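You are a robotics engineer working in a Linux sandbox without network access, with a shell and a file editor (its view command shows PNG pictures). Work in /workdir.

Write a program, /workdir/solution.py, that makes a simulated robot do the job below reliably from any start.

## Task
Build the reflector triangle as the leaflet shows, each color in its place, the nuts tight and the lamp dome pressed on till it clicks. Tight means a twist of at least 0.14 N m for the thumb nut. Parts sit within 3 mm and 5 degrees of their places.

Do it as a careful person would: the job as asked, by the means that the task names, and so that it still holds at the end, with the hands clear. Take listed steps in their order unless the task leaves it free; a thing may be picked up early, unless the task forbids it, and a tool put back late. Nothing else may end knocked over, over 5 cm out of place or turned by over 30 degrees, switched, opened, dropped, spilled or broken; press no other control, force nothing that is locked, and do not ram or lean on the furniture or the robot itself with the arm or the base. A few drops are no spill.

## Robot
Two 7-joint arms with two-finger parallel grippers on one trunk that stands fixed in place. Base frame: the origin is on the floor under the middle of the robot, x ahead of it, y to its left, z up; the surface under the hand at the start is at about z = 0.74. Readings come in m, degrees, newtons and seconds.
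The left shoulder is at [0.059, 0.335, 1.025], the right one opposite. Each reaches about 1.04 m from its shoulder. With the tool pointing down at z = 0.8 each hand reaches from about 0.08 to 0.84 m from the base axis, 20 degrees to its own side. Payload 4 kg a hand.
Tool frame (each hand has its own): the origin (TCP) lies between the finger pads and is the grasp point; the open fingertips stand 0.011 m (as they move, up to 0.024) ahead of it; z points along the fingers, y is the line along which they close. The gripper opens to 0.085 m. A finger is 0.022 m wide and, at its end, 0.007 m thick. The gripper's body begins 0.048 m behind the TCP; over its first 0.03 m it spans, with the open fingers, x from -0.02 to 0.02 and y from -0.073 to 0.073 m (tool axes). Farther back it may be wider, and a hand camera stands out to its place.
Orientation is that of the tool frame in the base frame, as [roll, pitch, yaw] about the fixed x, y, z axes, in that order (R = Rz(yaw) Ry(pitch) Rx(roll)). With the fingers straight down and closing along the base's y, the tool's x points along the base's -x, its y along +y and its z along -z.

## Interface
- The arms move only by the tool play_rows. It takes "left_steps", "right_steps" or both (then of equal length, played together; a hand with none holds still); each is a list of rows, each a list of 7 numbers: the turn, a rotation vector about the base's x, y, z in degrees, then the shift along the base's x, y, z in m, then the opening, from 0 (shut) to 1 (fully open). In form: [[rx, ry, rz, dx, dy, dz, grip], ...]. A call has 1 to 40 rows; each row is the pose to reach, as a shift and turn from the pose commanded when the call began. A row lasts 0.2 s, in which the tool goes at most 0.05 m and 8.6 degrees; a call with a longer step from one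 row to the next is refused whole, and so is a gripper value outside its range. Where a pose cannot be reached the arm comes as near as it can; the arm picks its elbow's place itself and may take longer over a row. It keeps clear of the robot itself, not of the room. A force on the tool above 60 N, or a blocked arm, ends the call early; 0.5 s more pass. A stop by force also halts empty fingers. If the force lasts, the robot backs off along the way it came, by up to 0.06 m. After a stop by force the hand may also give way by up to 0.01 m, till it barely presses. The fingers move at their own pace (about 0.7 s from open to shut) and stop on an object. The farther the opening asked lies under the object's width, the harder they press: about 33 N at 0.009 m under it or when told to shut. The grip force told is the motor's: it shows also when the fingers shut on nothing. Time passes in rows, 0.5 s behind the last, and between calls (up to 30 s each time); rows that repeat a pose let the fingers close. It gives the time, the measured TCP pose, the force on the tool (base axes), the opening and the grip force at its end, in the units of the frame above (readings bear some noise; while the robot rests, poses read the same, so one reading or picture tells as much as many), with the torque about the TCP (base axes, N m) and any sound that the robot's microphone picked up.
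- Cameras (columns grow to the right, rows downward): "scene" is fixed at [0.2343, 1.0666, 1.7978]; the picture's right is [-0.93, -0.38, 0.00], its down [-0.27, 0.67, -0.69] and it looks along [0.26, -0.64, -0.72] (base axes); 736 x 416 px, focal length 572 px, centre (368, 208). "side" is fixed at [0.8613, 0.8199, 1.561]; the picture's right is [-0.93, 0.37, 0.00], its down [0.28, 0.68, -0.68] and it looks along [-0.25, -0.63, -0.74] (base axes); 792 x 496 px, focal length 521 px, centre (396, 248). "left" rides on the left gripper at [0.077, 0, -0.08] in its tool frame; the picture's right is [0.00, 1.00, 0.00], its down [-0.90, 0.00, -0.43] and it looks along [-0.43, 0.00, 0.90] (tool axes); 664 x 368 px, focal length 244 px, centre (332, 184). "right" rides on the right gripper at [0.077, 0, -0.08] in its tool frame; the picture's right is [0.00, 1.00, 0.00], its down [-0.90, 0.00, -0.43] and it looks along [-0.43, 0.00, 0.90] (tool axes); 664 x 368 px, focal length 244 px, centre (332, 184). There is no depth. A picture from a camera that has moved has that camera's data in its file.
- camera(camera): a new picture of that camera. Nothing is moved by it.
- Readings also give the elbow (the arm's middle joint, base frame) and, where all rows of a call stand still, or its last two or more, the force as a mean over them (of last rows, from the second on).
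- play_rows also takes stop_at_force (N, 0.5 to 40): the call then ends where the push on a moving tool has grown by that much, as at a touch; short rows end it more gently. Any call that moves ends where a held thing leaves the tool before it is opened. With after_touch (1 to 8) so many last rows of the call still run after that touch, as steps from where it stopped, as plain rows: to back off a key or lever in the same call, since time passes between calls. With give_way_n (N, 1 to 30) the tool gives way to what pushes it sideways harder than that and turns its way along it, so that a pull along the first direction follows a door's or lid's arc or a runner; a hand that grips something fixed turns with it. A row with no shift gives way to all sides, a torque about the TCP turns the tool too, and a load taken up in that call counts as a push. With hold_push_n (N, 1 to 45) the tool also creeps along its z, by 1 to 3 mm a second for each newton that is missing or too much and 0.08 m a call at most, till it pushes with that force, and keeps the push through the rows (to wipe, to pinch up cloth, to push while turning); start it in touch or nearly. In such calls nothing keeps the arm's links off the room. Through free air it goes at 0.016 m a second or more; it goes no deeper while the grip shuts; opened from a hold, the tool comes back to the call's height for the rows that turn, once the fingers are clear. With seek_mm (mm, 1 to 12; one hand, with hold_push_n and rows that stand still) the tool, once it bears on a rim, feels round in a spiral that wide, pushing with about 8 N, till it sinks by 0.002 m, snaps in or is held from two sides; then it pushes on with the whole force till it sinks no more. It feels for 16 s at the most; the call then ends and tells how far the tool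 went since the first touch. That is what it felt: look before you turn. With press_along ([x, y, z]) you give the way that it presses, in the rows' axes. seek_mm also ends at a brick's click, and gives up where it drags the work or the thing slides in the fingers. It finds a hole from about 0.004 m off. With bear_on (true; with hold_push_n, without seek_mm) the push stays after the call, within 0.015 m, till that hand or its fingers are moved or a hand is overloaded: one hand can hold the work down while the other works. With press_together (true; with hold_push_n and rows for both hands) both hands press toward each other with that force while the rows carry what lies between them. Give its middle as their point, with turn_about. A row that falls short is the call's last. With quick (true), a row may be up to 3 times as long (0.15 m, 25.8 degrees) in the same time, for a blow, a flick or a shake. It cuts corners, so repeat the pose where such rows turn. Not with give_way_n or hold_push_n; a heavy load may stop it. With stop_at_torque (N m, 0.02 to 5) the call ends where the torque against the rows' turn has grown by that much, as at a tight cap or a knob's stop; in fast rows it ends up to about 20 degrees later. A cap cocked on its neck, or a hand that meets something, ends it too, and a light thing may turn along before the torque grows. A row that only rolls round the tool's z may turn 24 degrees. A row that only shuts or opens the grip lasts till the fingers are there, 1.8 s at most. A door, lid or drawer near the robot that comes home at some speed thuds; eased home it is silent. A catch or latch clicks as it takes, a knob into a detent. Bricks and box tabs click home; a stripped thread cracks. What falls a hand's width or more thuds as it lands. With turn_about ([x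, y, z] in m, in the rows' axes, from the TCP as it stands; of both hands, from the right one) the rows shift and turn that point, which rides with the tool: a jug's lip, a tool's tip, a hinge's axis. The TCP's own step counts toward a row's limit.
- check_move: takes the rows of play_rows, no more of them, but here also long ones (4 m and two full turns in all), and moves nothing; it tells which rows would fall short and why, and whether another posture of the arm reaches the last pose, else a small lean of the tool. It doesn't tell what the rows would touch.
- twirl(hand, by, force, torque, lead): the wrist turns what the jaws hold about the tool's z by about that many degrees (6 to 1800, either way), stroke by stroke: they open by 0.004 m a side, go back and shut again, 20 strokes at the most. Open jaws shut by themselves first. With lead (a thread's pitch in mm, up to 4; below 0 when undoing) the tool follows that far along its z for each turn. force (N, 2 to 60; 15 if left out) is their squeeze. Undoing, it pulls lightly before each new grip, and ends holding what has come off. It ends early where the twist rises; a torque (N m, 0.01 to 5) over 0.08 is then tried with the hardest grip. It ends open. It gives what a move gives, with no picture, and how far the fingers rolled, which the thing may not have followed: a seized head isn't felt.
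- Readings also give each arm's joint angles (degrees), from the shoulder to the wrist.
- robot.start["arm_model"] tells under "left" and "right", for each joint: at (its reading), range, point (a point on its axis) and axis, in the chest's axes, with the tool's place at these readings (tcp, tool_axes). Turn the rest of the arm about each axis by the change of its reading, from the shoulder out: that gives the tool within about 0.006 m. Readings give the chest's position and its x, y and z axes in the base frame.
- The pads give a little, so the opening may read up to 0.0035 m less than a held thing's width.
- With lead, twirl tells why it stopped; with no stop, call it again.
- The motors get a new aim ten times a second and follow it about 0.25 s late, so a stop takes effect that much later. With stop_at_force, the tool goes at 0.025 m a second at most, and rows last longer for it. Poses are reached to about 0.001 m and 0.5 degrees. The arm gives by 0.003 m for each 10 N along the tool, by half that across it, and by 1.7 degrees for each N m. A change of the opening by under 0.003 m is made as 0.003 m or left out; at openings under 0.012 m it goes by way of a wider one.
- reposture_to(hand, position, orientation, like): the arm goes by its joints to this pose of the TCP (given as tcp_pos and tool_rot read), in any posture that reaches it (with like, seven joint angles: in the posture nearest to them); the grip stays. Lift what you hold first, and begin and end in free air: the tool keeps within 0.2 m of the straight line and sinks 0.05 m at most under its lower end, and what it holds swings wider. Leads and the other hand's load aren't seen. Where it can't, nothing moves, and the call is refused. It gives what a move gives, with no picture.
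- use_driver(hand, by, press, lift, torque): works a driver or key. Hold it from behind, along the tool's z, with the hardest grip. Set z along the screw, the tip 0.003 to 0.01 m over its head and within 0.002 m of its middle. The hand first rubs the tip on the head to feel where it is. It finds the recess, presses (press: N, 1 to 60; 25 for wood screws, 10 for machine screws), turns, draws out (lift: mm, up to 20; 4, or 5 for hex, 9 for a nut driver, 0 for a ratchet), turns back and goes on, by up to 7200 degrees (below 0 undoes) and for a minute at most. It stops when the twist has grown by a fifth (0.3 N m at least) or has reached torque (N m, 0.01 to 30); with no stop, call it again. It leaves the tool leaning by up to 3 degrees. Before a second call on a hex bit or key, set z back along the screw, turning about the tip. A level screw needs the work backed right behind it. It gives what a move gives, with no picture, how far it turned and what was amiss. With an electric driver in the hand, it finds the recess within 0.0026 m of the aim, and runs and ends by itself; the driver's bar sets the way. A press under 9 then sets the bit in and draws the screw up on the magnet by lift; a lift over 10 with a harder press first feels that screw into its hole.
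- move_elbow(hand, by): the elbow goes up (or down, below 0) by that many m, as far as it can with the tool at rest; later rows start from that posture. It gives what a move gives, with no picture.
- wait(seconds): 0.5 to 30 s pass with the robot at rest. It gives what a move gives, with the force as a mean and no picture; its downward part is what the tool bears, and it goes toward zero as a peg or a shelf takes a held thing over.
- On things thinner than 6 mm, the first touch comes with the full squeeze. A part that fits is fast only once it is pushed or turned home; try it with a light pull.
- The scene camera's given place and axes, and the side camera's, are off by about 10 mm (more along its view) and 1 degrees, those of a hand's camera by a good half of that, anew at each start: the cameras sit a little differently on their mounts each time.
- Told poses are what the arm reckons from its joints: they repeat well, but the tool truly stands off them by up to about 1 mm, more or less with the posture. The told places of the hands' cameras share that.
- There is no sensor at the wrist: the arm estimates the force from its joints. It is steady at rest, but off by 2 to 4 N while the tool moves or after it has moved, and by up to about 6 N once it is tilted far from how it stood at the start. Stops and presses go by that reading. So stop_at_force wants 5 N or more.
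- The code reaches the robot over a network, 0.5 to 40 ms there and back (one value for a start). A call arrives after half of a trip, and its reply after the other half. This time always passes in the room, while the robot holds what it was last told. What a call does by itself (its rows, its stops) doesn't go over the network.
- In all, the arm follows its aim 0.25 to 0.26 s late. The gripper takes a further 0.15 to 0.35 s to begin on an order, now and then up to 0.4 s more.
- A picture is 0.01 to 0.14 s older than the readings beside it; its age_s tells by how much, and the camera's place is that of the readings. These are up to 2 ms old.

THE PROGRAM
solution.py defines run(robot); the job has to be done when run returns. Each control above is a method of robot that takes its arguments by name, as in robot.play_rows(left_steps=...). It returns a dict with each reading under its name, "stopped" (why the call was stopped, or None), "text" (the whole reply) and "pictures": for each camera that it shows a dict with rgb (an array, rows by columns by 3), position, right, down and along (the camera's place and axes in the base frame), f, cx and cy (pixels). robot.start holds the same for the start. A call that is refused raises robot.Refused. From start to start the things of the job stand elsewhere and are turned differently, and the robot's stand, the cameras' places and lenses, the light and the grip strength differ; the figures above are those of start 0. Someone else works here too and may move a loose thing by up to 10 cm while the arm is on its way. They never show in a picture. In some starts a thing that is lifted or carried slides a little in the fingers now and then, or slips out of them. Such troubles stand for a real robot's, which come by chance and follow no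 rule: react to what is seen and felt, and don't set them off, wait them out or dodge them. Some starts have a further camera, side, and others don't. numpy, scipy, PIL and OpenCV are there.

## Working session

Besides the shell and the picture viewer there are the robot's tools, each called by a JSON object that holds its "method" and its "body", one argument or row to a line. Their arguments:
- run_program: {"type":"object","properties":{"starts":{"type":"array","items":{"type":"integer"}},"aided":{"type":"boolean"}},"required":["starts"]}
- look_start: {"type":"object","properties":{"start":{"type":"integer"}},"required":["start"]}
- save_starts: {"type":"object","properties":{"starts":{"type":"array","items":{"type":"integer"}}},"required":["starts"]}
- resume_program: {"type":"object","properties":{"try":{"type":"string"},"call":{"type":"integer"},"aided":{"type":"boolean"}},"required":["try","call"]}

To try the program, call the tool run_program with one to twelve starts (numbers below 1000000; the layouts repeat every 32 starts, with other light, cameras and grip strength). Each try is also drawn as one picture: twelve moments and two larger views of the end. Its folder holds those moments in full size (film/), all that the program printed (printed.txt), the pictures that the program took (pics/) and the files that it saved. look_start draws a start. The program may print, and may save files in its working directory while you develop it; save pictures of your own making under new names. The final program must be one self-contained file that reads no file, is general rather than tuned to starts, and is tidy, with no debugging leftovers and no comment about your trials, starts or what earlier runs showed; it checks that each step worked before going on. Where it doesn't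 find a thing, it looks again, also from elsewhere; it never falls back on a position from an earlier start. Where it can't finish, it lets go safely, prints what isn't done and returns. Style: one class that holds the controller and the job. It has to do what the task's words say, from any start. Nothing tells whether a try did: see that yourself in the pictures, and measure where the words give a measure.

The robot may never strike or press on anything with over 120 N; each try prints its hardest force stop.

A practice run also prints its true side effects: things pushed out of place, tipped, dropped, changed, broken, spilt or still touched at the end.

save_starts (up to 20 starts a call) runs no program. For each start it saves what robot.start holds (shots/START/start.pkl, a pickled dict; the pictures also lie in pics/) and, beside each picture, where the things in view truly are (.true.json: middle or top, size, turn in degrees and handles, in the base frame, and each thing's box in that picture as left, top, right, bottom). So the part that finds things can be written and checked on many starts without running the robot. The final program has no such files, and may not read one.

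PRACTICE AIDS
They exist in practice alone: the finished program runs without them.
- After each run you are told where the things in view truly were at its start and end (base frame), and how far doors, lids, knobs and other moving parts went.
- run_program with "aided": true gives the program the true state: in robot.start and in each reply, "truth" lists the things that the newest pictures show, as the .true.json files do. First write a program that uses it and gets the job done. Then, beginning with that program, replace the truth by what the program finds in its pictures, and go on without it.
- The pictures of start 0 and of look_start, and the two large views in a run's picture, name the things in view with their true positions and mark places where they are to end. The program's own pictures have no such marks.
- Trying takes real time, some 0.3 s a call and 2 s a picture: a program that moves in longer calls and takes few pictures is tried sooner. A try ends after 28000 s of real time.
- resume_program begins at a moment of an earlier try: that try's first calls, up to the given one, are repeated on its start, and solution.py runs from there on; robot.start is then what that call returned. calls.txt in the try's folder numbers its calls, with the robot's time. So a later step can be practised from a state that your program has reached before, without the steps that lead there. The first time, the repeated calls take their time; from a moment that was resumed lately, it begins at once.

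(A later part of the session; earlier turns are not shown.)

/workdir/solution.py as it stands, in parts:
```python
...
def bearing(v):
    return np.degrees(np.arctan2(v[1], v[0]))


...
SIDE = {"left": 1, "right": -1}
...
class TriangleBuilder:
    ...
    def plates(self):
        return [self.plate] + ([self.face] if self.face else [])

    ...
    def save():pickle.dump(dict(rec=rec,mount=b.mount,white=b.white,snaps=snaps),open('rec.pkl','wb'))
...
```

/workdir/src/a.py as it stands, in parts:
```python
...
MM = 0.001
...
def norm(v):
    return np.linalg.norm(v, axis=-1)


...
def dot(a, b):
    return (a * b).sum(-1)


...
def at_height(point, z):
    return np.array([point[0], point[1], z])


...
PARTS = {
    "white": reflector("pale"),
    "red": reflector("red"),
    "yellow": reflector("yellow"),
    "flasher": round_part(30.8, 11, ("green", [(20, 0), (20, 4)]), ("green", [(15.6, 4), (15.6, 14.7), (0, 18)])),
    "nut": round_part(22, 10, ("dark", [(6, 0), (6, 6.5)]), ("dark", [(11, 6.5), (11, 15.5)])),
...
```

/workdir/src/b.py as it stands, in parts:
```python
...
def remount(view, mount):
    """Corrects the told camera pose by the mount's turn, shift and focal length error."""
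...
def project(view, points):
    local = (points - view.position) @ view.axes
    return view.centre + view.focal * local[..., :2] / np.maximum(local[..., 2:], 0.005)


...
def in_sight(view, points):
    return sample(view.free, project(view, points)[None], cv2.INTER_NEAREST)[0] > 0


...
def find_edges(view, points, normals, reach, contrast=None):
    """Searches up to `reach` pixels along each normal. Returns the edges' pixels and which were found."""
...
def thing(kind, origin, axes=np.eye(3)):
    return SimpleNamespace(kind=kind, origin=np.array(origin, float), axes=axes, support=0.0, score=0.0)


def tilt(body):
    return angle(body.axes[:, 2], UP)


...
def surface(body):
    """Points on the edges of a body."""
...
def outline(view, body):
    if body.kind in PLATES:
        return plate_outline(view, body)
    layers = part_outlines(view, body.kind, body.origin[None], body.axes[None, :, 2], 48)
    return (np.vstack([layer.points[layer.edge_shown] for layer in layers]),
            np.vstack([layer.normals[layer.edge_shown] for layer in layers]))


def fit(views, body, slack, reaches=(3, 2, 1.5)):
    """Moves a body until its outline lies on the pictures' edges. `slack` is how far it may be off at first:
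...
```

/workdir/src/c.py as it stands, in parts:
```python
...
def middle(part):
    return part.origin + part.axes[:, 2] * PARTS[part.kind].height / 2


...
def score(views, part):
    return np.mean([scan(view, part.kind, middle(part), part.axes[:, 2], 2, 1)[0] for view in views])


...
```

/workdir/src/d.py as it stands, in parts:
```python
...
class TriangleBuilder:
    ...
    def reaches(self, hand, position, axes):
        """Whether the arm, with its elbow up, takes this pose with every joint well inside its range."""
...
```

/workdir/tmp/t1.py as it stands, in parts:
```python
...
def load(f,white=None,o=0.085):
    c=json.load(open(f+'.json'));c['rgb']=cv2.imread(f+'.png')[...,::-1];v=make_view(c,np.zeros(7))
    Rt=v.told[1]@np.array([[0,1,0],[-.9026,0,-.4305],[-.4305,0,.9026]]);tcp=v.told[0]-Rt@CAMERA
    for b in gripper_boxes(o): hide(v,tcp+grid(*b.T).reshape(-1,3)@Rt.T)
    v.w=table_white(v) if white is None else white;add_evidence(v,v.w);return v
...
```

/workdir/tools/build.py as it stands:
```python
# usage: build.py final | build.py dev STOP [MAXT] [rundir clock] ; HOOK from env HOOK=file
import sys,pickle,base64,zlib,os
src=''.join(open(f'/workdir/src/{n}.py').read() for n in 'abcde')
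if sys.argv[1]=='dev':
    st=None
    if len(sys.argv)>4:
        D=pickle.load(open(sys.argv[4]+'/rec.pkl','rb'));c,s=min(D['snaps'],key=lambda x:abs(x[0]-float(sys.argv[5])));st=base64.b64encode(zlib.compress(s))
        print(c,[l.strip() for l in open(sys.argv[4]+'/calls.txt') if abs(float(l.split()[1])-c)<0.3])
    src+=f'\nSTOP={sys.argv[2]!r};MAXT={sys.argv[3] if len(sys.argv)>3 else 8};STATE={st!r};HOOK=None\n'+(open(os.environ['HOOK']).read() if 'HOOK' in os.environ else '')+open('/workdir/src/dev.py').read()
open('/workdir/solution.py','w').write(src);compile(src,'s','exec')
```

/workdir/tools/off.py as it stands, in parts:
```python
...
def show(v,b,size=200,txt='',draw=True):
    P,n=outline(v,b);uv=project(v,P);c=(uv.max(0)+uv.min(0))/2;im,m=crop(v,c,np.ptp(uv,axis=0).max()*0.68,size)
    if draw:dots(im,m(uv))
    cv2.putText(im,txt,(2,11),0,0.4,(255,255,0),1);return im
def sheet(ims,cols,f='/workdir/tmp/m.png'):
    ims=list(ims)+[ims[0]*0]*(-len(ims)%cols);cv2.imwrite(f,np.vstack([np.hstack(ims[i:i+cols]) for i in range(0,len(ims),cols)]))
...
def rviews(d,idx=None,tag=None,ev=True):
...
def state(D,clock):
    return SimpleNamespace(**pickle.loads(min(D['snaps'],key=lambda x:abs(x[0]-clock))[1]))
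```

```bash
cd /workdir && cat > tmp/tq.py <<'E'
import sys,re,json
for d in sys.argv[1:]:
    print(d);line=''
    for l in open(d+'/log.txt'):
        if 'look' in l and 'tighten' in l:print(line);line=' '.join(l.split()[4:8])+': '
        m=re.match(r'\s+roll (\S+) (\S+) (\S+) \[.*?\] (\[.*?\]) T (\S+)',l)
        if m:line+=f" {'|' if m[1]=='-188' else '+'}{'S%d'%json.loads(m[4])[2] if m[2]=='True' else ''} {float(m[5])*100:.0f}"
        m=re.match(r'\s+torque (\d+) (\S+)',l)
        if m:line+=f"/{float(m[2])*100:.0f}"
        if 'Looking' in l and line:line+=' '+l.strip()[15:45]
    print(line)
E
python3 tmp/tq.py runs/018_start64 runs/018_start67 runs/018_start87; tail -n 40 runs/015_start0/printed.txt | cut -c1-200 | head -n 5; head -n 30 runs/013_start0/printed.txt | cut -c1-220
```

```text
runs/018_start64

861.1 [0.6776 0.2212 0.819:  | 6/6 | 7/7 | 8/7 | 5/6 | 7/7 |S100 15/14 + 12/6 | 16/16 + 6/10 | 15/10 | -9/-8 | 10/10 | 0/-2 |S-12 -2/-2 |S26 -30/-20 |S112 -30/-25 |S113 -5/-0 |S113 -15/-10 |S112 -28/-20 |S112 -36/-32 |S111 -20/-18 |S112 -24/-20 |S111 -23/-20 |S113 -28/-17 |S111 -12/-11 |S113 -32/-28 |S113 -8/0 |S112 -17/-6 |S113 -24/-20 |S111 -8/-6 |S111 -32/-24 |S111 -13/-10 a nut does not get tight.
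1150.8 [0.6751 0.2272 0.8184]:  |S112 -13/-8 |S111 -23/-18 |S109 -18/-10 |S109 -24/-22 |S108 -15/-8 |S114 -21/-18 |S114 1/4 + 45/33
1204.5 [0.6018 0.2663 0.8181]:  | 20/18 + 10/10 |S-70 21/22 + 5/-0 |S34 7/6 | 8/8 |S41 -6/-7 | 0/-1 |S94 12/12 + -5/-4 |S109 13/12 + -1/-3 | 4/3 | 4/2 | 16/16 + -3/-5 | -2/-2 | -2/-2 |S50 -25/-15 |S116 -24/-21 + -4 |S112 -8/-2 |S113 -20/-14 |S114 -26/-19 |S113 -20/-16 |S112 -28/-22 |S111 -35/-22 |S113 -19/-17 |S111 -27/-18 |S110 -21/-14 |S115 -43/-33 |S114 -10/-8 |S115 -20/-14 |S115 -23/-12 |S113 -17/-10 |S116 -27/-22 a nut does not get tight.
1518.4 [0.6016 0.2702 0.8191]:  |S116 -22/-10 |S117 -14/-9 |S116 -36/-34 |S115 -30/-26 |S114 -22/-12 |S114 -18/-6 |S115 -7/-0 + 45/24
1569.6 [0.605 0.1868 0.8188]:  |S33 7/8 + 22/21 it is not clear how the dome p
runs/018_start67

738.7 [0.6274 0.2695 0.819:  | 6/6 | 7/6 | 14/12 | 3/2 | -1/-1 | 12/10 | 6/6 |S0 6/4 | -1/-2 | -3/-4 | 8/9 |S-52 -7/-6 |S110 -5/-6 |S96 -5/-4 |S114 -6/-4 |S111 -7/-5 |S113 -20/-20 |S113 -25/-22 |S112 -31/-28 |S109 -3/-0 |S112 -18/-12 |S108 -17/-14 |S111 -16/-16 |S111 -17/-12 |S111 -21/-17 |S111 -11/-9 |S111 -21/-12 |S111 -25/-24 |S111 -14/-12 |S111 -14/-12 a nut does not get tight.
1010.3 [0.6269 0.2753 0.8189]:  |S113 -29/-28 |S111 -9/-9 + 15/6
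1038.0 [0.5551 0.3183 0.8189]:  |S90 1/1 | -4/-2 | 9/7 | 5/4 | 3/3 |S94 -1/-1 | 5/4 | 2/2 | -3/-2 | 12/10 + 3/1 | 4/4 | 6/6 |S64 -6/-6 |S-30 -11/-9 |S103 2/6 |S99 -2/0 |S96 -5/-0 |S113 -10/-4 |S98 -9/-3 |S113 -5/-3 |S109 -1/2 |S110 -4/-2 |S105 -10/-6 |S105 -8/-6 |S108 -1/3 |S103 0/6 |S102 -11/-4 |S100 -19/-14 |S115 7/7 |S107 -3/4 a nut does not get tight. the right arm fell short of it
1344.6 [0.5541 0.3202 0.819:  |S113 -6/-0 |S112 -4/-1 |S113 -12/-7 |S114 12/9 + -4/-4 |S115 -7/-4 |S115 -3/-2 |S116 0/6 |S116 4/4 |S115 1/4 |S116 2/5 |S116 -6/-1 |S116 5/10 |S115 2/6 |S116 -7/-4 + 1 |S116 7/12 + 15/-0 |S114 -6/-4 |S116 22/23 + 8/-4 |S116 6/9 |S115 -7/-3 |S116 14/14 + 18/0 |S116 2/6 + 10 |S115 -2/4 |S115 3/4 |S115 -2/4 |S114 -6/-0 |S115 1/4 |S116 11/14 + 27/10 |S116 4/6 |S115 -2/0 |S115 9/11 a nut does not get tight.
1596.7 [0.5551 0.3237 0.8194]:  |S115 13/15 + 17/6 |S115 -17/-11 |S115 1/4 + 1/-10 |S116 2/6 + 6/-4 |S116 5/6 + 15/4 |S117 12/16 + 15/2 |S115 0/4 + 17/5 |S115 10/14 + 16/3 |S117 -3/-0 |S116 13/16 + 20/5 |S115 8/10 + 27/13 |S116 -2/-0 |S115 -8/-1 |S116 6/12 + 31/14 |S115 8/14 + 9/-2 |S115 7/10 + 20/7 |S116 9/15 + 23/3 |S117 12/16 + 27/15 |S117 -2/-0 + 11 |S116 -8/-4 |S116 -7/-4 |S116 -1/4 |S117 -6/-4 |S116 3/10 + 17/3 |S116 15/16 + 23/8 |S116 6/12 + 21/2 |S116 -5/-2 |S116 -2/-1 |S117 16/20 + 31/16 |S115 0/2 a nut does not get tight.
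runs/018_start87

625.5 [0.6233 0.172 0.8198]:  | 6/6 | -3/-3 |S88 -5/-5 |S36 0/-0 |S-64 -2/-2 |S21 0/0 | -3/-4 | -3/-2 |S16 1/0 | 10/11 + 9/7 | 4/4 | 1/1 |S-16 -4/-4 |S-71 -2/-0 |S101 -11/-7 |S109 -20/-18 |S107 -14/-12 |S108 -1/0 |S103 -5/-0 |S100 -18/-16 |S110 -6/-4 |S109 -9/-7 |S110 -6/-4 |S107 -14/-12 |S108 -21/-18 |S108 -12/-12 |S112 -19/-13 |S107 1/2 |S100 -9/-8 |S113 -10/-6 a nut does not get tight.
901.6 [0.6204 0.1782 0.8202]:  |S113 -11/-2 |S114 -7/-3 |S114 -18/-15 |S114 -17/-10 |S114 -23/-20 |S115 -22/-12 |S114 -23/-24 |S115 -16/-10 |S115 -21/-13 |S115 -24/-8 |S115 -26/-27 |S115 -19/-14 |S114 -21/-7 |S114 -41/-29 |S114 -29/-20 |S114 -26/-17 |S115 -21/-20 |S115 -17/-9 |S115 -22/-15 |S115 -27/-25 |S115 -20/-20 |S115 -33/-24 |S115 -37/-29 |S115 -24/-20 |S115 -33/-29 |S115 -35/-28 |S115 -23/-12 |S115 -35/-30 |S115 -22/-18 |S115 -34/-28 a nut does not get tight. the right arm fell short of it
1126.6 [0.6207 0.1812 0.8197]:  |S116 -21/-14 + 2 |S116 -22/-16 |S116 -20/-14 |S115 -28/-20 |S115 -31/-26 |S114 -22/-18 |S116 -27/-20 |S116 -29/-24 + -6 |S116 -35/-28 + -7 |S115 -20/-18 |S115 -28/-19 |S114 -35/-28 |S116 -22/-14 |S115 -21/-18 |S115 -22/-14 |S116 -30/-26 |S115 -34/-26 |S116 -28/-30 + -2 |S116 -36/-33 |S116 -32/-24 |S116 -22/-20 |S116 -20/-15 |S116 -26/-16 |S116 -29/-20 |S116 -31/-26 |S116 -34/-28 |S116 -30/-32 |S115 -28/-28 |S116 -26/-16 |S115 -25/-15 a nut does not get tight.
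1332.5 [0.6197 0.1853 0.8187]:  |S115 -26/-18 |S116 -30/-25 |S117 -23/-17 |S117 -31/-24 |S118 -24/-18 |S117 -36/-25 |S118 -23/-22 |S118 -38/-30 + -9 |S116 -41/-34 |S117 -32/-29 |S115 -30/-24 |S116 -31/-23 |S117 -31/-26 |S117 -30/-22 |S116 -33/-28 |S117 -22/-16 |S117 -19/-10 + 21/3
1435.7 [0.5434 0.223 0.8192]:  | 6/4 |S-11 -2/-2 |S-7 10/10 + -4/-4 | -1/-2 |S59 -4/-4 |S-15 1/0 |S45 -8/-8 |S71 10/9 + 16/12 | -4/-4 |S-63 0/0 |S56 3/2 | -2/-4 | -9/-9 | -5/-5 |S-14 -12/-13 |S115 -29/-18 |S116 -11/-10 |S115 -17/-14 |S117 -12/-8 |S116 -14/-8 |S110 -13/-10 |S112 -26/-24 |S115 -18/-13 |S117 -20/-16 |S114 -14/-10 |S116 -14/-6 |S115 -10/-6 |S117 -10/-4 |S117 2/-2 |S114 -15/-9 a nut does not get tight. the right arm fell short of it
```

```bash
cd /workdir
python3 tools/build.py final && cat > tmp/s1.py <<'E'
import sys,json,glob
sys.path.insert(0,'.')
from solution import *
np.set_printoptions(precision=3,suppress=True,linewidth=200)
import pickle
P=[]
for s in range(32):
    T=json.load(open(glob.glob(f'shots/{s}/pics/*scene*.true.json')[0])) if glob.glob(f'shots/{s}/pics/*scene*.true.json') else json.load(open(glob.glob(f'shots/{s}/*scene*.true.json')[0]))
    if s==0:print(str(T)[:600])
    st=pickle.load(open(f'shots/{s}/start.pkl','rb'))
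    L=T if isinstance(T,list) else T.get('things')
    b=[t for t in L if 'back' in t['name']][0]
    P.append([*b.get('middle',b.get('top'))[:2],b.get('turn',0) or 0,*st['chest position'],bearing(np.array(st['chest axes'][0]))])
P=np.array(P,float);print(P.min(0),P.max(0));np.save('tmp/plates.npy',P)
E
python3 tmp/s1.py; cat tools/summ2.py | head -20; grep -n "look #" runs/018_start67/log.txt | head -n 40 | cut -c1-130
```

```text
{'time_s': 0.0, 'things': [{'name': 'back plate', 'centre': [0.656, 0.22, 0.764], 'size': [0.25, 0.223, 0.031], 'yaw': -90.0, 'tilt': 0, 'foot_top_z': [0.749, 0.78], 'box': [296, 213, 395, 288]}, {'name': 'white round reflector', 'centre': [0.622, -0.019, 0.758], 'size': [0.036, 0.036, 0.018], 'yaw': -90.0, 'tilt': 0, 'foot_top_z': [0.749, 0.767], 'box': [379, 174, 392, 186]}, {'name': 'red round reflector', 'centre': [0.552, 0.048, 0.758], 'size': [0.036, 0.036, 0.018], 'yaw': -90.0, 'tilt': 0, 'foot_top_z': [0.749, 0.767], 'box': [395, 196, 409, 209]}, {'name': 'yellow round reflector', 'cen
import json,glob,sys,pickle
for s in sys.argv[1:]:
    th={}
    for f in glob.glob(f'shots/{s}/pics/*.true.json'):
        for t in json.load(open(f))['things']:
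            th[(t['name'],tuple(t['centre']))]=t
    d=pickle.load(open(f'shots/{s}/start.pkl','rb'))
    o=f'{s} n={len(th)} side={"side" in d["pictures"]} '
    for k in sorted(th):
        t=th[k]
        if 'reflector' not in k[0]: o+=f"{k[0][:5]}{t['centre']} y{t['yaw']:.0f} t{t['tilt']} "
    r=[t for k,t in th.items() if 'reflector' in k[0]]
    o+=f"tilts {[t['tilt'] for t in r if t['tilt']]} x {min(t['centre'][0] for t in r)}-{max(t['centre'][0] for t in r)} y {min(t['centre'][1] for t in r)} {max(t['centre'][1] for t in r)} ch{d['chest position']}"
    print(o)
2:  look #0 calibrate/calibrate right 6.3 [0.5652 0.0318 1.006 ] q [26, 42, -23, 55, 16, 78, 136]
4:  look #1 calibrate/calibrate right 10.0 [0.556  0.2618 0.8815] q [53, 63, -13, 39, 33, 65, 121]
5:  look #2 calibrate/calibrate right 13.6 [0.5657 0.2007 0.8721] q [43, 66, -15, 28, 14, 80, 85]
6:  look #3 calibrate/calibrate right 16.9 [0.6173 0.1695 0.8442] q [23, 62, -23, 52, -6, 51, 61]
7:  look #4 calibrate/calibrate right 20.6 [0.5289 0.2251 0.8665] q [52, 56, 6, 50, -6, 59, -17]
8:  look #5 calibrate/calibrate right 23.6 [0.4767 0.3073 0.8349] q [80, 69, 34, 43, 1, 59, -71]
9:  look #6 calibrate/calibrate right 27.3 [0.5066 0.2521 0.868 ] q [62, 58, 26, 49, -25, 63, -101]
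12:  look #7 calibrate/calibrate left 36.6 [0.5899 0.2031 1.0073] q [160, -55, 98, 68, 54, 97, 117]
14:  look #8 calibrate/calibrate left 39.8 [0.5594 0.2581 0.8673] q [157, -48, 115, 111, 80, 65, 66]
15:  look #9 calibrate/calibrate left 43.2 [0.6228 0.2999 0.8648] q [152, -59, 115, 77, 53, 76, 60]
16:  look #10 calibrate/calibrate left 46.7 [0.485  0.3128 0.8294] q [120, -46, 121, 128, 56, 14, 10]
17:  look #11 calibrate/calibrate left 50.4 [0.5445 0.2628 0.8643] q [161, -41, 140, 94, 30, 56, -44]
18:  look #12 calibrate/calibrate left 54.6 [0.4761 0.2292 0.8212] q [176, -54, 120, 124, 89, 79, -154]
19:  look #13 calibrate/calibrate left 58.5 [0.6183 0.28   0.8689] q [140, -65, 102, 84, 54, 70, -140]
22:  look #14 survey/survey left 67.5 [0.4605 0.514  0.9681] q [110, -64, 75, 95, 62, 101, 95]
23:  look #15 survey/survey left 70.8 [0.7074 0.4872 0.9685] q [143, -68, 89, 48, 78, 99, 122]
24:  look #16 survey/survey left 74.6 [0.7223 0.1615 0.9685] q [174, -69, 90, 41, 78, 99, 128]
31:  look #17 survey/survey left 93.2 [0.4526 0.5546 0.968 ] q [-43, 25, -19, 91, 9, 66, 143]
32:  look #18 survey/survey left 96.6 [0.7008 0.5248 0.969 ] q [-24, 51, -20, 44, 16, 80, 145]
33:  look #19 survey/survey left 100.3 [0.7152 0.1999 0.9682] q [2, 51, -26, 45, 21, 80, 145]
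34:  look #20 survey/survey left 103.4 [0.5912 0.0394 0.9685] q [17, 47, -29, 54, 21, 83, 140]
35:  look #21 survey/survey left 106.2 [0.4313 0.1398 0.9677] q [2, 23, -35, 97, 14, 64, 138]
36:  look #22 survey/survey right 114.4 [ 0.5911 -0.0408  0.9683] q [11, 51, -47, 53, 35, 87, 132]
37:  look #23 survey/survey right 117.1 [ 0.7216 -0.1033  0.9658] q [4, 54, -44, 47, 38, 75, 130]
38:  look #24 survey/survey right 120.9 [ 0.729  -0.3285  0.9676] q [-8, 61, -40, 27, 34, 97, 142]
39:  look #25 survey/survey right 123.9 [ 0.5601 -0.2983  0.9689] q [-24, 38, -50, 80, 29, 75, 128]
40:  look #26 survey/survey right 127.2 [ 0.4109 -0.1616  0.9681] q [-17, 27, -60, 102, 26, 66, 126]
73:  look #27 fit_part/pick_up/inspect left 143.3 [0.5494 0.0936 0.858 ] q [16, 43, -18, 81, 15, 58, 96]
74:  look #28 fit_part/pick_up/inspect left 146.9 [0.5985 0.0212 0.8427] q [22, 54, -17, 61, 16, 67, 94]
77:  look #29 fit_part/pick_up left 149.5 [0.5737 0.0326 0.8082] q [23, 52, -14, 71, 14, 58, 82]
80:  look #30 fit_part left 158.5 [0.5192 0.3693 0.8217] q [-12, 37, -10, 101, 8, 43, 88]
85:  look #31 fit_part left 166.8 [0.5193 0.3712 0.8186] q [-12, 37, -10, 101, 8, 42, 88]
89:  look #32 fit_part/pick_up/inspect left 170.2 [0.5978 0.1475 0.858 ] q [11, 46, -15, 75, 12, 61, 83]
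90:  look #33 fit_part/pick_up/inspect left 173.4 [0.6705 0.1    0.8428] q [15, 58, -14, 50, 13, 72, 83]
93:  look #34 fit_part/pick_up left 176.3 [0.6436 0.0992 0.8087] q [15, 57, -14, 61, 13, 64, 81]
96:  look #35 fit_part left 184.6 [0.5205 0.1706 0.8222] q [10, 40, -14, 96, 13, 46, 80]
101:  look #36 fit_part left 193.9 [0.5193 0.1724 0.818 ] q [10, 40, -15, 96, 13, 45, 80]
105:  look #37 fit_part/pick_up/inspect left 197.4 [ 0.4053 -0.0675  0.8491] q [37, 42, -21, 85, 17, 55, 69]
106:  look #38 fit_part/pick_up/inspect left 200.4 [ 0.459  -0.1361  0.8341] q [40, 54, -20, 64, 18, 65, 71]
109:  look #39 fit_part/pick_up left 203.2 [ 0.4215 -0.1252  0.8032] q [50, 46, -9, 87, 22, 40, 48]Traceback (most recent call last):
  File "/workdir/tmp/s1.py", line 13, in <module>
    P.append([*b.get('middle',b.get('top'))[:2],b.get('turn',0) or 0,*st['chest position'],bearing(np.array(st['chest axes'][0]))])
               ~~~~~~~~~~~~~~~~~~~~~~~~~~~~^^^^
TypeError: 'NoneType' object is not subscriptable
```

```bash
cd /workdir && cat > tmp/s1.py <<'E'
import sys,json,glob
sys.path.insert(0,'.')
from solution import *
np.set_printoptions(precision=3,suppress=True,linewidth=200)
import pickle
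P=[]
for s in range(32):
    L=[t for f in glob.glob(f'shots/{s}/pics/*.true.json') for t in json.load(open(f))['things']]
    st=pickle.load(open(f'shots/{s}/start.pkl','rb'))
    b=[t for t in L if 'back' in t['name']][0]
    P.append([b['centre'][0]-0.029,b['centre'][1],b['yaw'],*st['chest position'],bearing(np.array(st['chest axes'][0]))])
    o=f'{s} {np.round(P[-1][:2],2)}'
    for h in SIDE:
        sh=np.array(st['chest position'])+[0.059,0.335*SIDE[h],0]
        o+=f" {h[0]} {np.round(np.array(st[h+'_tcp_pos'])-sh,2)} {np.round(st[h+'_joint angles']).astype(int)[[0,1,2,4,5,6]]}"
    if s<12:print(o)
P=np.array(P,float);print(P.min(0),P.max(0));np.save('tmp/plates.npy',P)
E
python3 tmp/s1.py; sed -n 1,45p runs/018_start67/calls.txt | cut -c1-200 | sed -n 26,34p
```

```text
0 [0.63 0.22] l [ 0.37 -0.17  0.06] [-13  19 -51  14  84 142] r [0.45 0.14 0.01] [-11  30 -46  21  80 145]
1 [0.58 0.07] l [ 0.4  -0.26  0.07] [ 21  23 -20   8  88 140] r [ 0.49  0.03 -0.04] [-31  40 -61  35  79 149]
2 [0.63 0.17] l [ 0.47 -0.22  0.  ] [  4  34 -37  20  82 141] r [ 0.5  -0.01 -0.03] [  33   38   62  -33   81 -150]
3 [0.58 0.27] l [ 0.4  -0.04  0.03] [-43  27 -72  26  83 149] r [0.39 0.22 0.04] [  7  21 -32  11  82 141]
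4 [0.58 0.17] l [ 0.45 -0.14  0.03] [ -5  26 -35  14  82 151] r [ 0.43  0.11 -0.03] [-24  33 -60  29  75 140]
5 [0.63 0.22] l [ 0.37 -0.18  0.05] [ -4  18 -39  11  81 144] r [ 0.44  0.13 -0.03] [-15  31 -50  24  74 143]
6 [0.58 0.22] l [ 0.44 -0.12  0.01] [ -8  24 -34  14  78 153] r [ 0.45  0.15 -0.04] [-12  33 -48  25  74 141]
7 [0.63 0.07] l [ 0.39 -0.25  0.  ] [ 15  25 -27  11  77 138] r [0.37 0.01 0.04] [-54  35 -91  35  90 142]
8 [0.58 0.22] l [ 0.37 -0.16  0.04] [  3  14 -26   6  79 151] r [ 0.44  0.13 -0.03] [-19  33 -56  28  76 140]
9 [0.58 0.22] l [ 0.36 -0.14  0.06] [ -5  12 -31   6  82 154] r [ 0.45  0.14 -0.  ] [-16  32 -53  25  79 142]
10 [0.58 0.17] l [ 0.45 -0.15 -0.02] [ -9  31 -43  21  76 144] r [0.38 0.19 0.04] [ -3  20 -42  13  81 141]
11 [0.58 0.17] l [ 0.46 -0.16 -0.04] [-10  35 -49  26  75 139] r [0.36 0.14 0.06] [-16  15 -48  11  83 147]
[  0.577   0.07  -90.     -0.     -0.      1.025   0.   ] [  0.627   0.27  -90.      0.      0.      1.025   0.023]
26 36.6 s camera
27 38.7 s play_rows
28 39.8 s wait
29 39.8 s camera
30 42.2 s play_rows
31 43.2 s wait
32 43.3 s camera
33 45.7 s play_rows
34 46.7 s wait
```

```bash
cd /workdir && grep -n "measure" runs/018_start81/log.txt | grep nut | head -n 24 | cut -c1-150; cat > tmp/s2.py <<'E'
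exec(open('/workdir/tools/off.py').read())
V,D=rviews('runs/018_start81',tag='pick_up',ev=False,idx=range(0,125))
ims=[]
for v in V:
    for c,a,b in v.fits:
        if c=='measure' and b.kind=='nut':ims+=[show(v,b,170,f'{v.n} t{tilt(b):.0f}',False),show(v,b,170)]
sheet(ims[:32],8)
E
python3 tmp/s2.py
```

```text
306:    measure #100 nut[0.7968, -0.1769, 0.7555] t180.0 sc0.79 su1.00 moved [0.4, 0.1, -0.4] [0.78, 0.8]
309:    measure #101 nut[0.7971, -0.1772, 0.7558] t180.0 sc0.80 su1.00 moved [0.3, -0.3, 0.3] [0.79, 0.76, 0.82]
315:    measure #103 nut[0.7172, -0.14, 0.749] t0.0 sc0.94 su1.00 moved [0.5, 0.5, -0.5] [0.89, 0.93]
318:    measure #104 nut[0.7173, -0.1402, 0.749] t0.0 sc0.93 su1.00 moved [0.2, -0.2, 0.0] [0.88, 0.92, 0.93]
331:    measure #108 nut[0.6299, -0.295, 0.7489] t0.0 sc0.94 su1.00 moved [2.5, 0.9, -0.7] [0.9, 0.94]
334:    measure #109 nut[0.63, -0.2953, 0.749] t0.0 sc0.95 su1.00 moved [0.1, -0.3, 0.1] [0.89, 0.92, 0.96]
347:    measure #113 nut[0.5953, -0.1444, 0.7654] t180.0 sc0.98 su1.00 moved [0.3, 0.7, 15.8] [0.96, 0.99]
350:    measure #114 nut[0.5948, -0.1431, 0.7646] t180.0 sc0.98 su0.94 moved [-0.5, 1.3, -0.8] [0.75, 0.97, 0.97]
355:    measure #116 nut[0.5949, -0.1606, 0.7658] t180.0 sc0.98 su1.00 moved [-4.6, 3.6, 14.6] [0.95, 0.99]
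358:    measure #117 nut[0.5949, -0.1593, 0.7646] t180.0 sc0.94 su0.92 moved [-0.0, 1.3, -1.2] [0.79, 0.9, 0.98]
363:    measure #119 nut[0.5948, -0.1456, 0.7657] t180.0 sc0.99 su1.00 moved [-0.0, 1.2, 16.1] [1.0, 0.99]
366:    measure #120 nut[0.595, -0.1443, 0.7646] t180.0 sc0.88 su0.81 moved [0.2, 1.3, -1.1] [0.77, 0.96, 0.95]
372:    measure #122 nut[0.5943, -0.1459, 0.7655] t180.0 sc0.97 su1.00 moved [0.4, 1.5, 15.9] [0.99, 0.96]
375:    measure #123 nut[0.5945, -0.1446, 0.7646] t180.0 sc0.93 su0.86 moved [0.2, 1.3, -0.9] [0.89, 0.98, 1.0]
381:    measure #125 nut[0.5943, -0.1452, 0.7656] t180.0 sc0.95 su1.00 moved [-1.2, 0.2, 0.7] [0.95, 0.99]
384:    measure #126 nut[0.5943, -0.1438, 0.7646] t180.0 sc0.90 su0.80 moved [-0.1, 1.4, -1.0] [0.64, 0.9, 0.98]
390:    measure #128 nut[0.5952, -0.1461, 0.7654] t180.0 sc0.99 su1.00 moved [2.4, -0.0, 16.0] [0.98, 0.99]
393:    measure #129 nut[0.5951, -0.1445, 0.7645] t180.0 sc0.94 su0.83 moved [-0.1, 1.6, -1.0] [0.71, 0.92, 0.99]
398:    measure #131 nut[0.5949, -0.1454, 0.7657] t180.0 sc0.98 su1.00 moved [-0.4, 1.3, 16.1] [0.98, 0.98]
401:    measure #132 nut[0.5952, -0.144, 0.7645] t180.0 sc0.91 su0.83 moved [0.4, 1.4, -1.2] [0.81, 0.95, 0.99]
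406:    measure #134 nut[0.5949, -0.1464, 0.7653] t180.0 sc0.98 su1.00 moved [-3.3, 3.1, 0.9] [0.91, 1.0]
409:    measure #135 nut[0.5947, -0.145, 0.7646] t180.0 sc0.95 su0.89 moved [-0.2, 1.4, -0.8] [0.8, 0.95, 0.97]
415:    measure #137 nut[0.5947, -0.1454, 0.7654] t180.0 sc0.99 su1.00 moved [7.7, 0.6, 2.8] [0.96, 0.99]
418:    measure #138 nut[0.5946, -0.1438, 0.7645] t180.0 sc0.94 su0.92 moved [-0.0, 1.6, -1.0] [0.9, 0.92, 0.99]
```

View /workdir/tmp/m.png

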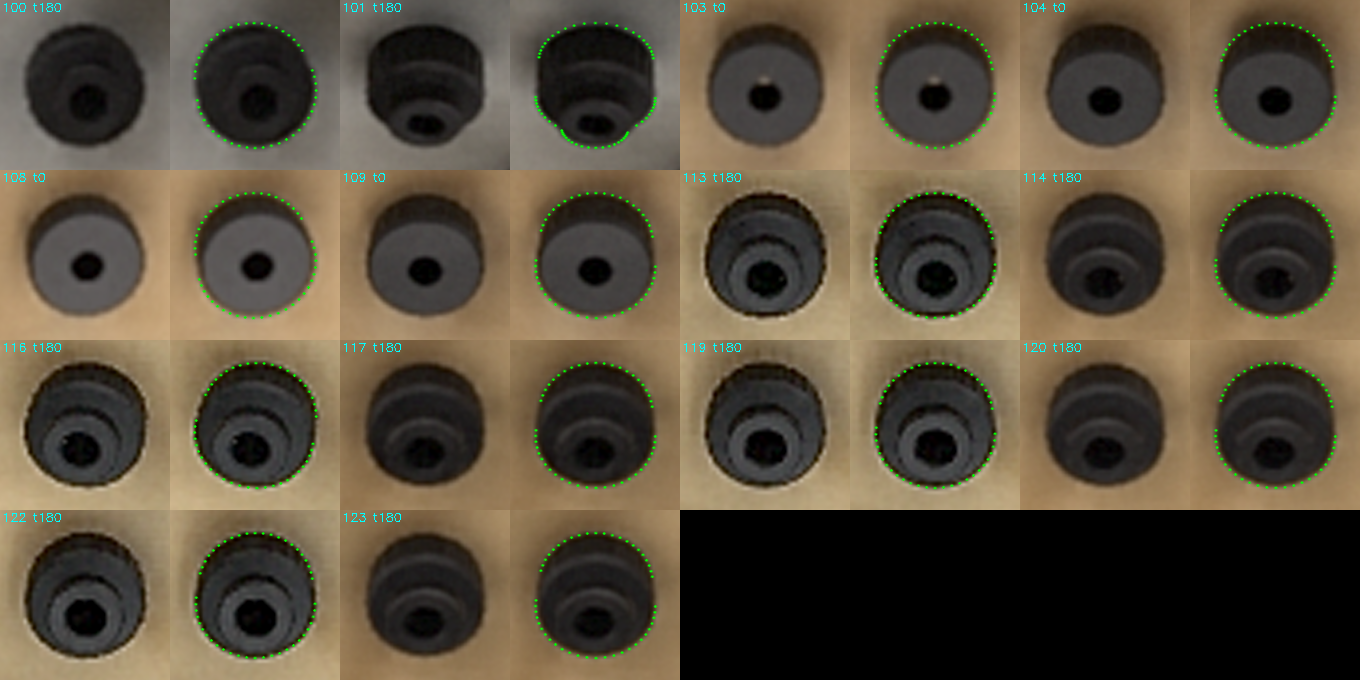

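```bash
cd /workdir
python3 tools/ins.py nut runs/018_start* | cut -c1-420; grep -h "measure.*dome" runs/018_start64/log.txt | cut -c1-150
```

```text
runs/018_start64
 619 #114 nut r20 s[0.2, -0.3, -0.3] t0.3 0.96/0.97 w21.7/21.3 seat[-0.4, 0.3] 0.91 (0.2,-0.2:9.1) (0.2,-0.1:9.1) (-0.3,1.2:-2.6) 
 656 #119 nut r20 s[0.0, -0.6, -0.2] t0.7 0.96/0.96 w21.3/21.3 seat[-0.3, 0.1] 0.96 (0.2,-0.1:-3.0) 
 710 #127 nut l 0 s[-3.3, -0.5, 0.2] t2.3 0.4/0.72 w21.7/21.3 seatNone [] (-0.4,0.2:6.1) (-0.4,0.0:6.1) (1.0,1.1:6.2) (1.1,0.9:6.2) (0.4,0.2:6.2) (0.4,0.0:6.2) (-1.2,-0.5:6.1) (-1.2,-0.7:6.1) (0.1,-0.8:6.1) (0.5,-0.5:6.1) (-0.8,1.5:6.1) (-0.8,1.2:6.1) (2.9,-0.1:5.9) (2.9,-0.3:5.9) (1.5,0.3:6.1) (1.5,0.2:6.1) (-1.9,0.4:6.0) (-1.9,0.2:6.0) (0.2,-1.0:6.1) (0.2,-1.1:6.1) (0.6,1.5:6.0) (0.7,1.4:6.0) (-1.4,0.6:5.9) (-1.5,0
 816 #133 nut l 0 s[-0.2, -0.0, -0.0] t0.3 1.0/1.0 w21.3/21.3 seat[0.7, -0.1] 0.84 (0.2,0.0:-1.8) 
runs/018_start67
 578 #100 nut l10 s[0.2, -0.0, 0.1] t0.1 1.0/1.0 w22.1/22.1 seat[-0.7, -0.1] 0.80 (1.1,0.1:8.7) (0.8,0.1:8.7) (0.4,0.2:8.6) (0.8,0.2:8.6) (-0.3,0.2:8.0) (-0.4,0.3:8.0) (-0.4,-0.3:7.4) (-1.2,-0.9:-2.4) 
 621 #105 nut l 0 s[-0.2, 0.4, -0.2] t0.2 1.0/1.0 w21.1/21.1 seat[-0.6, -0.4] 0.61 (-0.8,-0.1:8.6) (-0.7,-0.1:8.5) (0.9,-0.2:8.6) (1.0,-0.1:8.6) (-0.1,0.3:8.7) (-0.0,0.3:8.7) (0.2,-0.5:8.4) (0.3,-0.3:8.4) (-1.1,0.2:2.8) 
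 668 #110 nut l20 s[0.1, -0.2, -0.4] t0.2 0.96/0.96 w21.1/21.1 seat[-1.2, 0.1] 1.00 (0.4,-0.4:9.2) (0.5,-0.4:9.3) (-1.0,-0.1:8.1) (-0.5,-0.1:-1.7) 
runs/018_start81
 622 #105 nut r 0 s[-0.5, 0.1, 0.7] t0.3 1.0/1.0 w21.6/21.6 seat[0.5, -0.3] 0.86 (-0.4,-0.2:-2.2) 
 648 #110 nut r 0 s[-0.5, 0.1, 0.7] t0.2 1.0/1.0 w21.6/21.6 seat[0.4, -0.5] 0.64 (0.1,-0.3:-2.7) 
runs/018_start87
 522 #97 nut l10 s[-0.2, 0.3, -0.2] t0.6 0.96/0.96 w22.0/22.0 seat[0.5, 0.7] 0.84 (-0.5,-0.1:-2.4) 
 548 #102 nut r10 s[-0.2, -0.3, 0.7] t0.3 1.0/1.0 w22.0/22.0 seat[0.1, 0.4] 0.73 (-0.2,0.0:-1.6) 
 580 #107 nut r10 s[-0.1, -0.4, 0.2] t0.3 0.92/0.96 w21.3/21.3 seat[0.5, 0.6] 0.77 (-0.6,0.8:-1.6) 
    measure #148 dome[0.768, 0.0953, 0.7488] t0.0 sc0.87 su0.93 moved [0.2, -2.6, -1.0] [0.8, 0.94]
    measure #149 dome[0.7681, 0.0973, 0.7484] t13.4 sc0.87 su0.90 moved [0.2, 2.0, -0.5] [0.78, 1.0, 0.84]
    measure #150 dome[0.7681, 0.0949, 0.7488] t0.0 sc0.81 su0.84 moved [0.0, -2.3, 0.4] [0.83, 0.93, 0.72, 0.73]
    measure #151 dome[0.7673, 0.0965, 0.7483] t11.6 sc0.83 su0.88 moved [-0.8, 1.6, -0.5] [0.77, 0.93, 0.84, 0.77, 0.86]
```

```bash
cd /workdir && cat tools/geo.py; python3 - <<'E'
import pickle
st=pickle.load(open('/workdir/shots/0/start.pkl','rb'))
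m=st['arm_model'];print(m.keys());print(m['right'])
E
cat tmp/t14.py | head -n 40
```

```text
import json,numpy as np
def cam(f):
    c=json.load(open(f)); return {k:np.array(v) for k,v in c.items()}
def ray(c,u,v):
    d=c['along']+c['right']*(u-c['cx'])/c['f']+c['down']*(v-c['cy'])/c['f']; return d/np.linalg.norm(d)
def tri(*obs):
    A=np.zeros((3,3));b=np.zeros(3)
    for c,u,v in obs:
        d=ray(c,u,v);M=np.eye(3)-np.outer(d,d);A+=M;b+=M@c['position']
    return np.linalg.solve(A,b)
def onz(c,u,v,z):
    d=ray(c,u,v);return c['position']+d*(z-c['position'][2])/d[2]
def proj(c,P):
    d=np.asarray(P)-c['position'];w=d@c['along']
    return np.stack([c['cx']+c['f']*(d@c['right'])/w,c['cy']+c['f']*(d@c['down'])/w],-1)
dict_keys(['left', 'right'])
{'at': [-10.83, 29.62, -46.37, 79.03, 21.29, 80.23, 144.66], 'range': [[-175.0, 175.0], [-126.0, 126.0], [-175.0, 175.0], [2.0, 145.0], [-175.0, 175.0], [-117.0, 117.0], [-175.0, 175.0]], 'point': [[0.06, -0.33, -0.1284], [0.059, -0.3353, 0.0], [0.1599, -0.3611, 0.1829], [0.2589, -0.3755, 0.3681], [0.4234, -0.2517, 0.335], [0.5085, -0.1912, 0.3171], [0.5085, -0.1911, 0.1497]], 'axis': [[0.0, 0.0, 1.0], [0.1878, 0.9822, 0.0], [-0.4854, 0.0928, -0.8693], [-0.4885, 0.7959, 0.3578], [-0.8042, -0.5697, 0.1693], [-0.5781, 0.816, -0.0001], [-0.0003, -0.0001, 1.0]], 'slides': [False, False, False, False, False, False, False], 'tcp': [0.5085, -0.1911, 0.0076], 'tool_axes': [[-1.0, 0.0004, -0.0003], [0.0004, 1.0, 0.0001], [0.0003, 0.0001, -1.0]]}
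exec(open('tools/off.py').read());exec(open('src/d.py').read()+open('src/e.py').read())
ims=[]
for d in ('0','33','35','38','49','55'):
    vs,D=views('runs/016_start'+d,['survey'])
    b=TriangleBuilder(SimpleNamespace(start=pickle.load(open('shots/0/start.pkl','rb'))));b.plate=thing('back',*D['plate']);b.level=b.plate.origin[2]
    b.face=fit(vs,search_plate(vs,'face',.76),(6,6,6,4,4,4),(6,3,2,1.5));b.board=find_board(vs,b.plate);b.leaflet=find_leaflet(vs,b.board);b.table=find_table(vs,b.board);print(np.round(b.table,3))
    for v in vs:
        b.update(v)
        for p in b.loose:p.v=getattr(p,'v',v)
    for p in sorted(b.loose,key=lambda p:(p.kind,-p.score)):
        if p.score>0.24 and (p.kind=='white' or p.score<0.6 or p.kind=='nut' and p.score<.8):
            im=crop(p.v,project(p.v,middle(p)),40,120)[0];cv2.putText(im,f'{d} {p.kind[0]}{p.score:.2f} t{tilt(p):.0f}',(2,11),0,.4,(255,255,0));ims.append(im)
sheet(ims,13)
```

```bash
cd /workdir && cat > tmp/s3.py <<'E'
exec(open('/workdir/tools/off.py').read())
V,D=rviews('runs/018_start64',idx=range(147,152))
b=[b for c,a,b in V[3].fits if c=='measure'][0]
sheet([show(v,b,270,f'{v.n}',False) for v in V]+[show(v,b,270) for v in V],5)
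E
python3 tmp/s3.py
```

```text
(no output)
```

View /workdir/tmp/m.png

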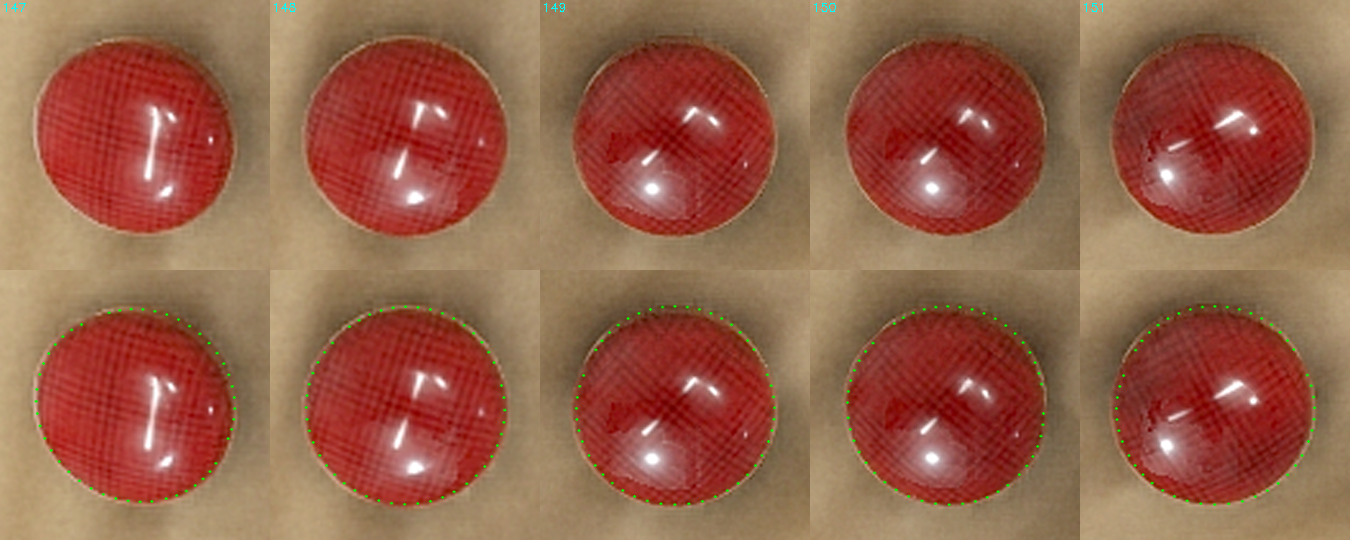

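```bash
cd /workdir && cat > tmp/s4.py <<'E'
exec(open('/workdir/tools/off.py').read())
sets=[]
V,D=rviews('runs/018_start64',idx=range(147,152))
sets.append((V,[b for c,a,b in V[3].fits if c=='measure'][0]))
for d,cl in (('018_start67',600),('018_start81',600),('018_start87',520),('018_start64',600)):
    D=pickle.load(open(f'runs/{d}/rec.pkl','rb'));S=state(D,cl);p=max((p for p in S.loose if p.kind=='dome'),key=lambda p:p.score);p=thing('dome',at_height(middle(p),0.749))
    idx=[]
    for i,r in enumerate(D['rec']):
        if r['clock']>cl+100 or r['clock']<cl-400:continue
        v=SimpleNamespace(**r);remount(v,D['mount'][v.hand]);uv=project(v,middle(p))
        if 60<uv[0]<600 and 50<uv[1]<320:idx.append((norm(v.position-p.origin),i))
    V,_=rviews('runs/'+d,idx=[i for _,i in sorted(idx)[:8]]);V=[v for v in V if in_sight(v,surface(p)).all() and score([v],p)>0.3]
    print(d,[round(norm(v.position-p.origin),3) for v in V])
    if V:sets.append((V,fit(V,p,(3,3,0.1,0,0,0),(5,3,2))))
def prof(x):
    r0,h0,r1,h1,top,n=x;a=np.radians([0,15,30,45,60,90])
    return MM*np.vstack([[r0,h0],np.c_[r1*np.cos(a)**n,h1+(top-h1)*np.sin(a)**n]])
x=np.r_[23.3,0,23.5,12.7,22.4,1,np.zeros(3*len(sets))]
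def body(k,x):return thing('dome',at_height(sets[k][1].origin,0.749)+MM*x[6+3*k:9+3*k])
for it in range(4):
    PARTS['dome'].sections=[('red',prof(x[:6]))];M=[]
    for k,(V,_) in enumerate(sets):
        for v in V:
            P,n=outline(v,body(k,x));M.append((k,v,n,*find_edges(v,P,n,3)))
    def res(x,raw=False):
        PARTS['dome'].sections=[('red',prof(x[:6]))]
        R=[dot(e-project(v,outline(v,body(k,x))[0]),n)*f for k,v,n,e,f in M]
        return R if raw else np.concatenate(R+[x[8::3]/0.3,[(x[5]-1)/0.3,x[1]/1.0]])
    if it==0:print('before',np.sqrt(np.mean(res(x)**2)))
    x=least_squares(res,x,loss='cauchy',f_scale=0.7,diff_step=None).x
    print(x[:9].round(2),np.sqrt(np.mean(res(x)**2)))
print((prof(x[:6])*1000).round(1).tolist())
for r in res(x,True)[:5]:print(r[::3].round(1))
E
python3 tmp/s4.py
```

```text
018_start67 [np.float64(0.238), np.float64(0.233), np.float64(0.208), np.float64(0.206), np.float64(0.23), np.float64(0.226)]
018_start81 [np.float64(0.25), np.float64(0.248), np.float64(0.215), np.float64(0.229)]
018_start87 [np.float64(0.216), np.float64(0.189), np.float64(0.186), np.float64(0.198), np.float64(0.194), np.float64(0.194), np.float64(0.214)]
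018_start64 [np.float64(0.22), np.float64(0.218), np.float64(0.178), np.float64(0.181)]
before 1.1984593363439688
[23.64 -0.08 23.91 11.28 24.99  1.14 -0.13  0.72 -0.6 ] 1.0704553620534392
[23.92  0.44 24.16  8.43 22.85  0.82 -0.18  0.86 -0.79] 1.085878212630151
[24.01  0.54 24.09  8.2  22.75  0.79 -0.17  0.84 -0.76] 1.0356423132225259
[24.03  0.59 24.09  7.83 22.43  0.75 -0.13  0.77 -0.71] 0.9881073293591187
[[24.0, 0.6], [24.1, 7.8], [23.5, 13.1], [21.6, 16.5], [18.6, 19.1], [14.4, 20.9], [0.0, 22.4]]
[-1.5 -0.7  0.1 -0.2 -0.4 -0.5 -0.   0.5 -0.1  0.6  0.9  0.1 -1.1  0.9  0.5 -1.7]
[ 0.5  0.   0.  -0.2  0.1 -0.2 -0.5 -0.  -0.1 -0.  -0.1 -0.4 -0.9 -1.1 -0.8 -0.3]
[ 0.7  0.5  0.3  0.3  0.2  0.3 -0.2 -0.2  0.7 -1.   0.4  0.6  0.4 -2.1 -1.1  0.4]
[-0.3  1.2  0.  -0.2  0.3 -0.3 -0.3 -0.2 -0.3  0.2 -0.3 -0.9  1.6  0.9 -2.1  0.9]
[-0.1 -0.3 -0.3 -0.2 -0.   0.1 -0.2  0.3  0.5  0.5  1.   0.2  0.6 -1.9 -0.6 -0.9]
```

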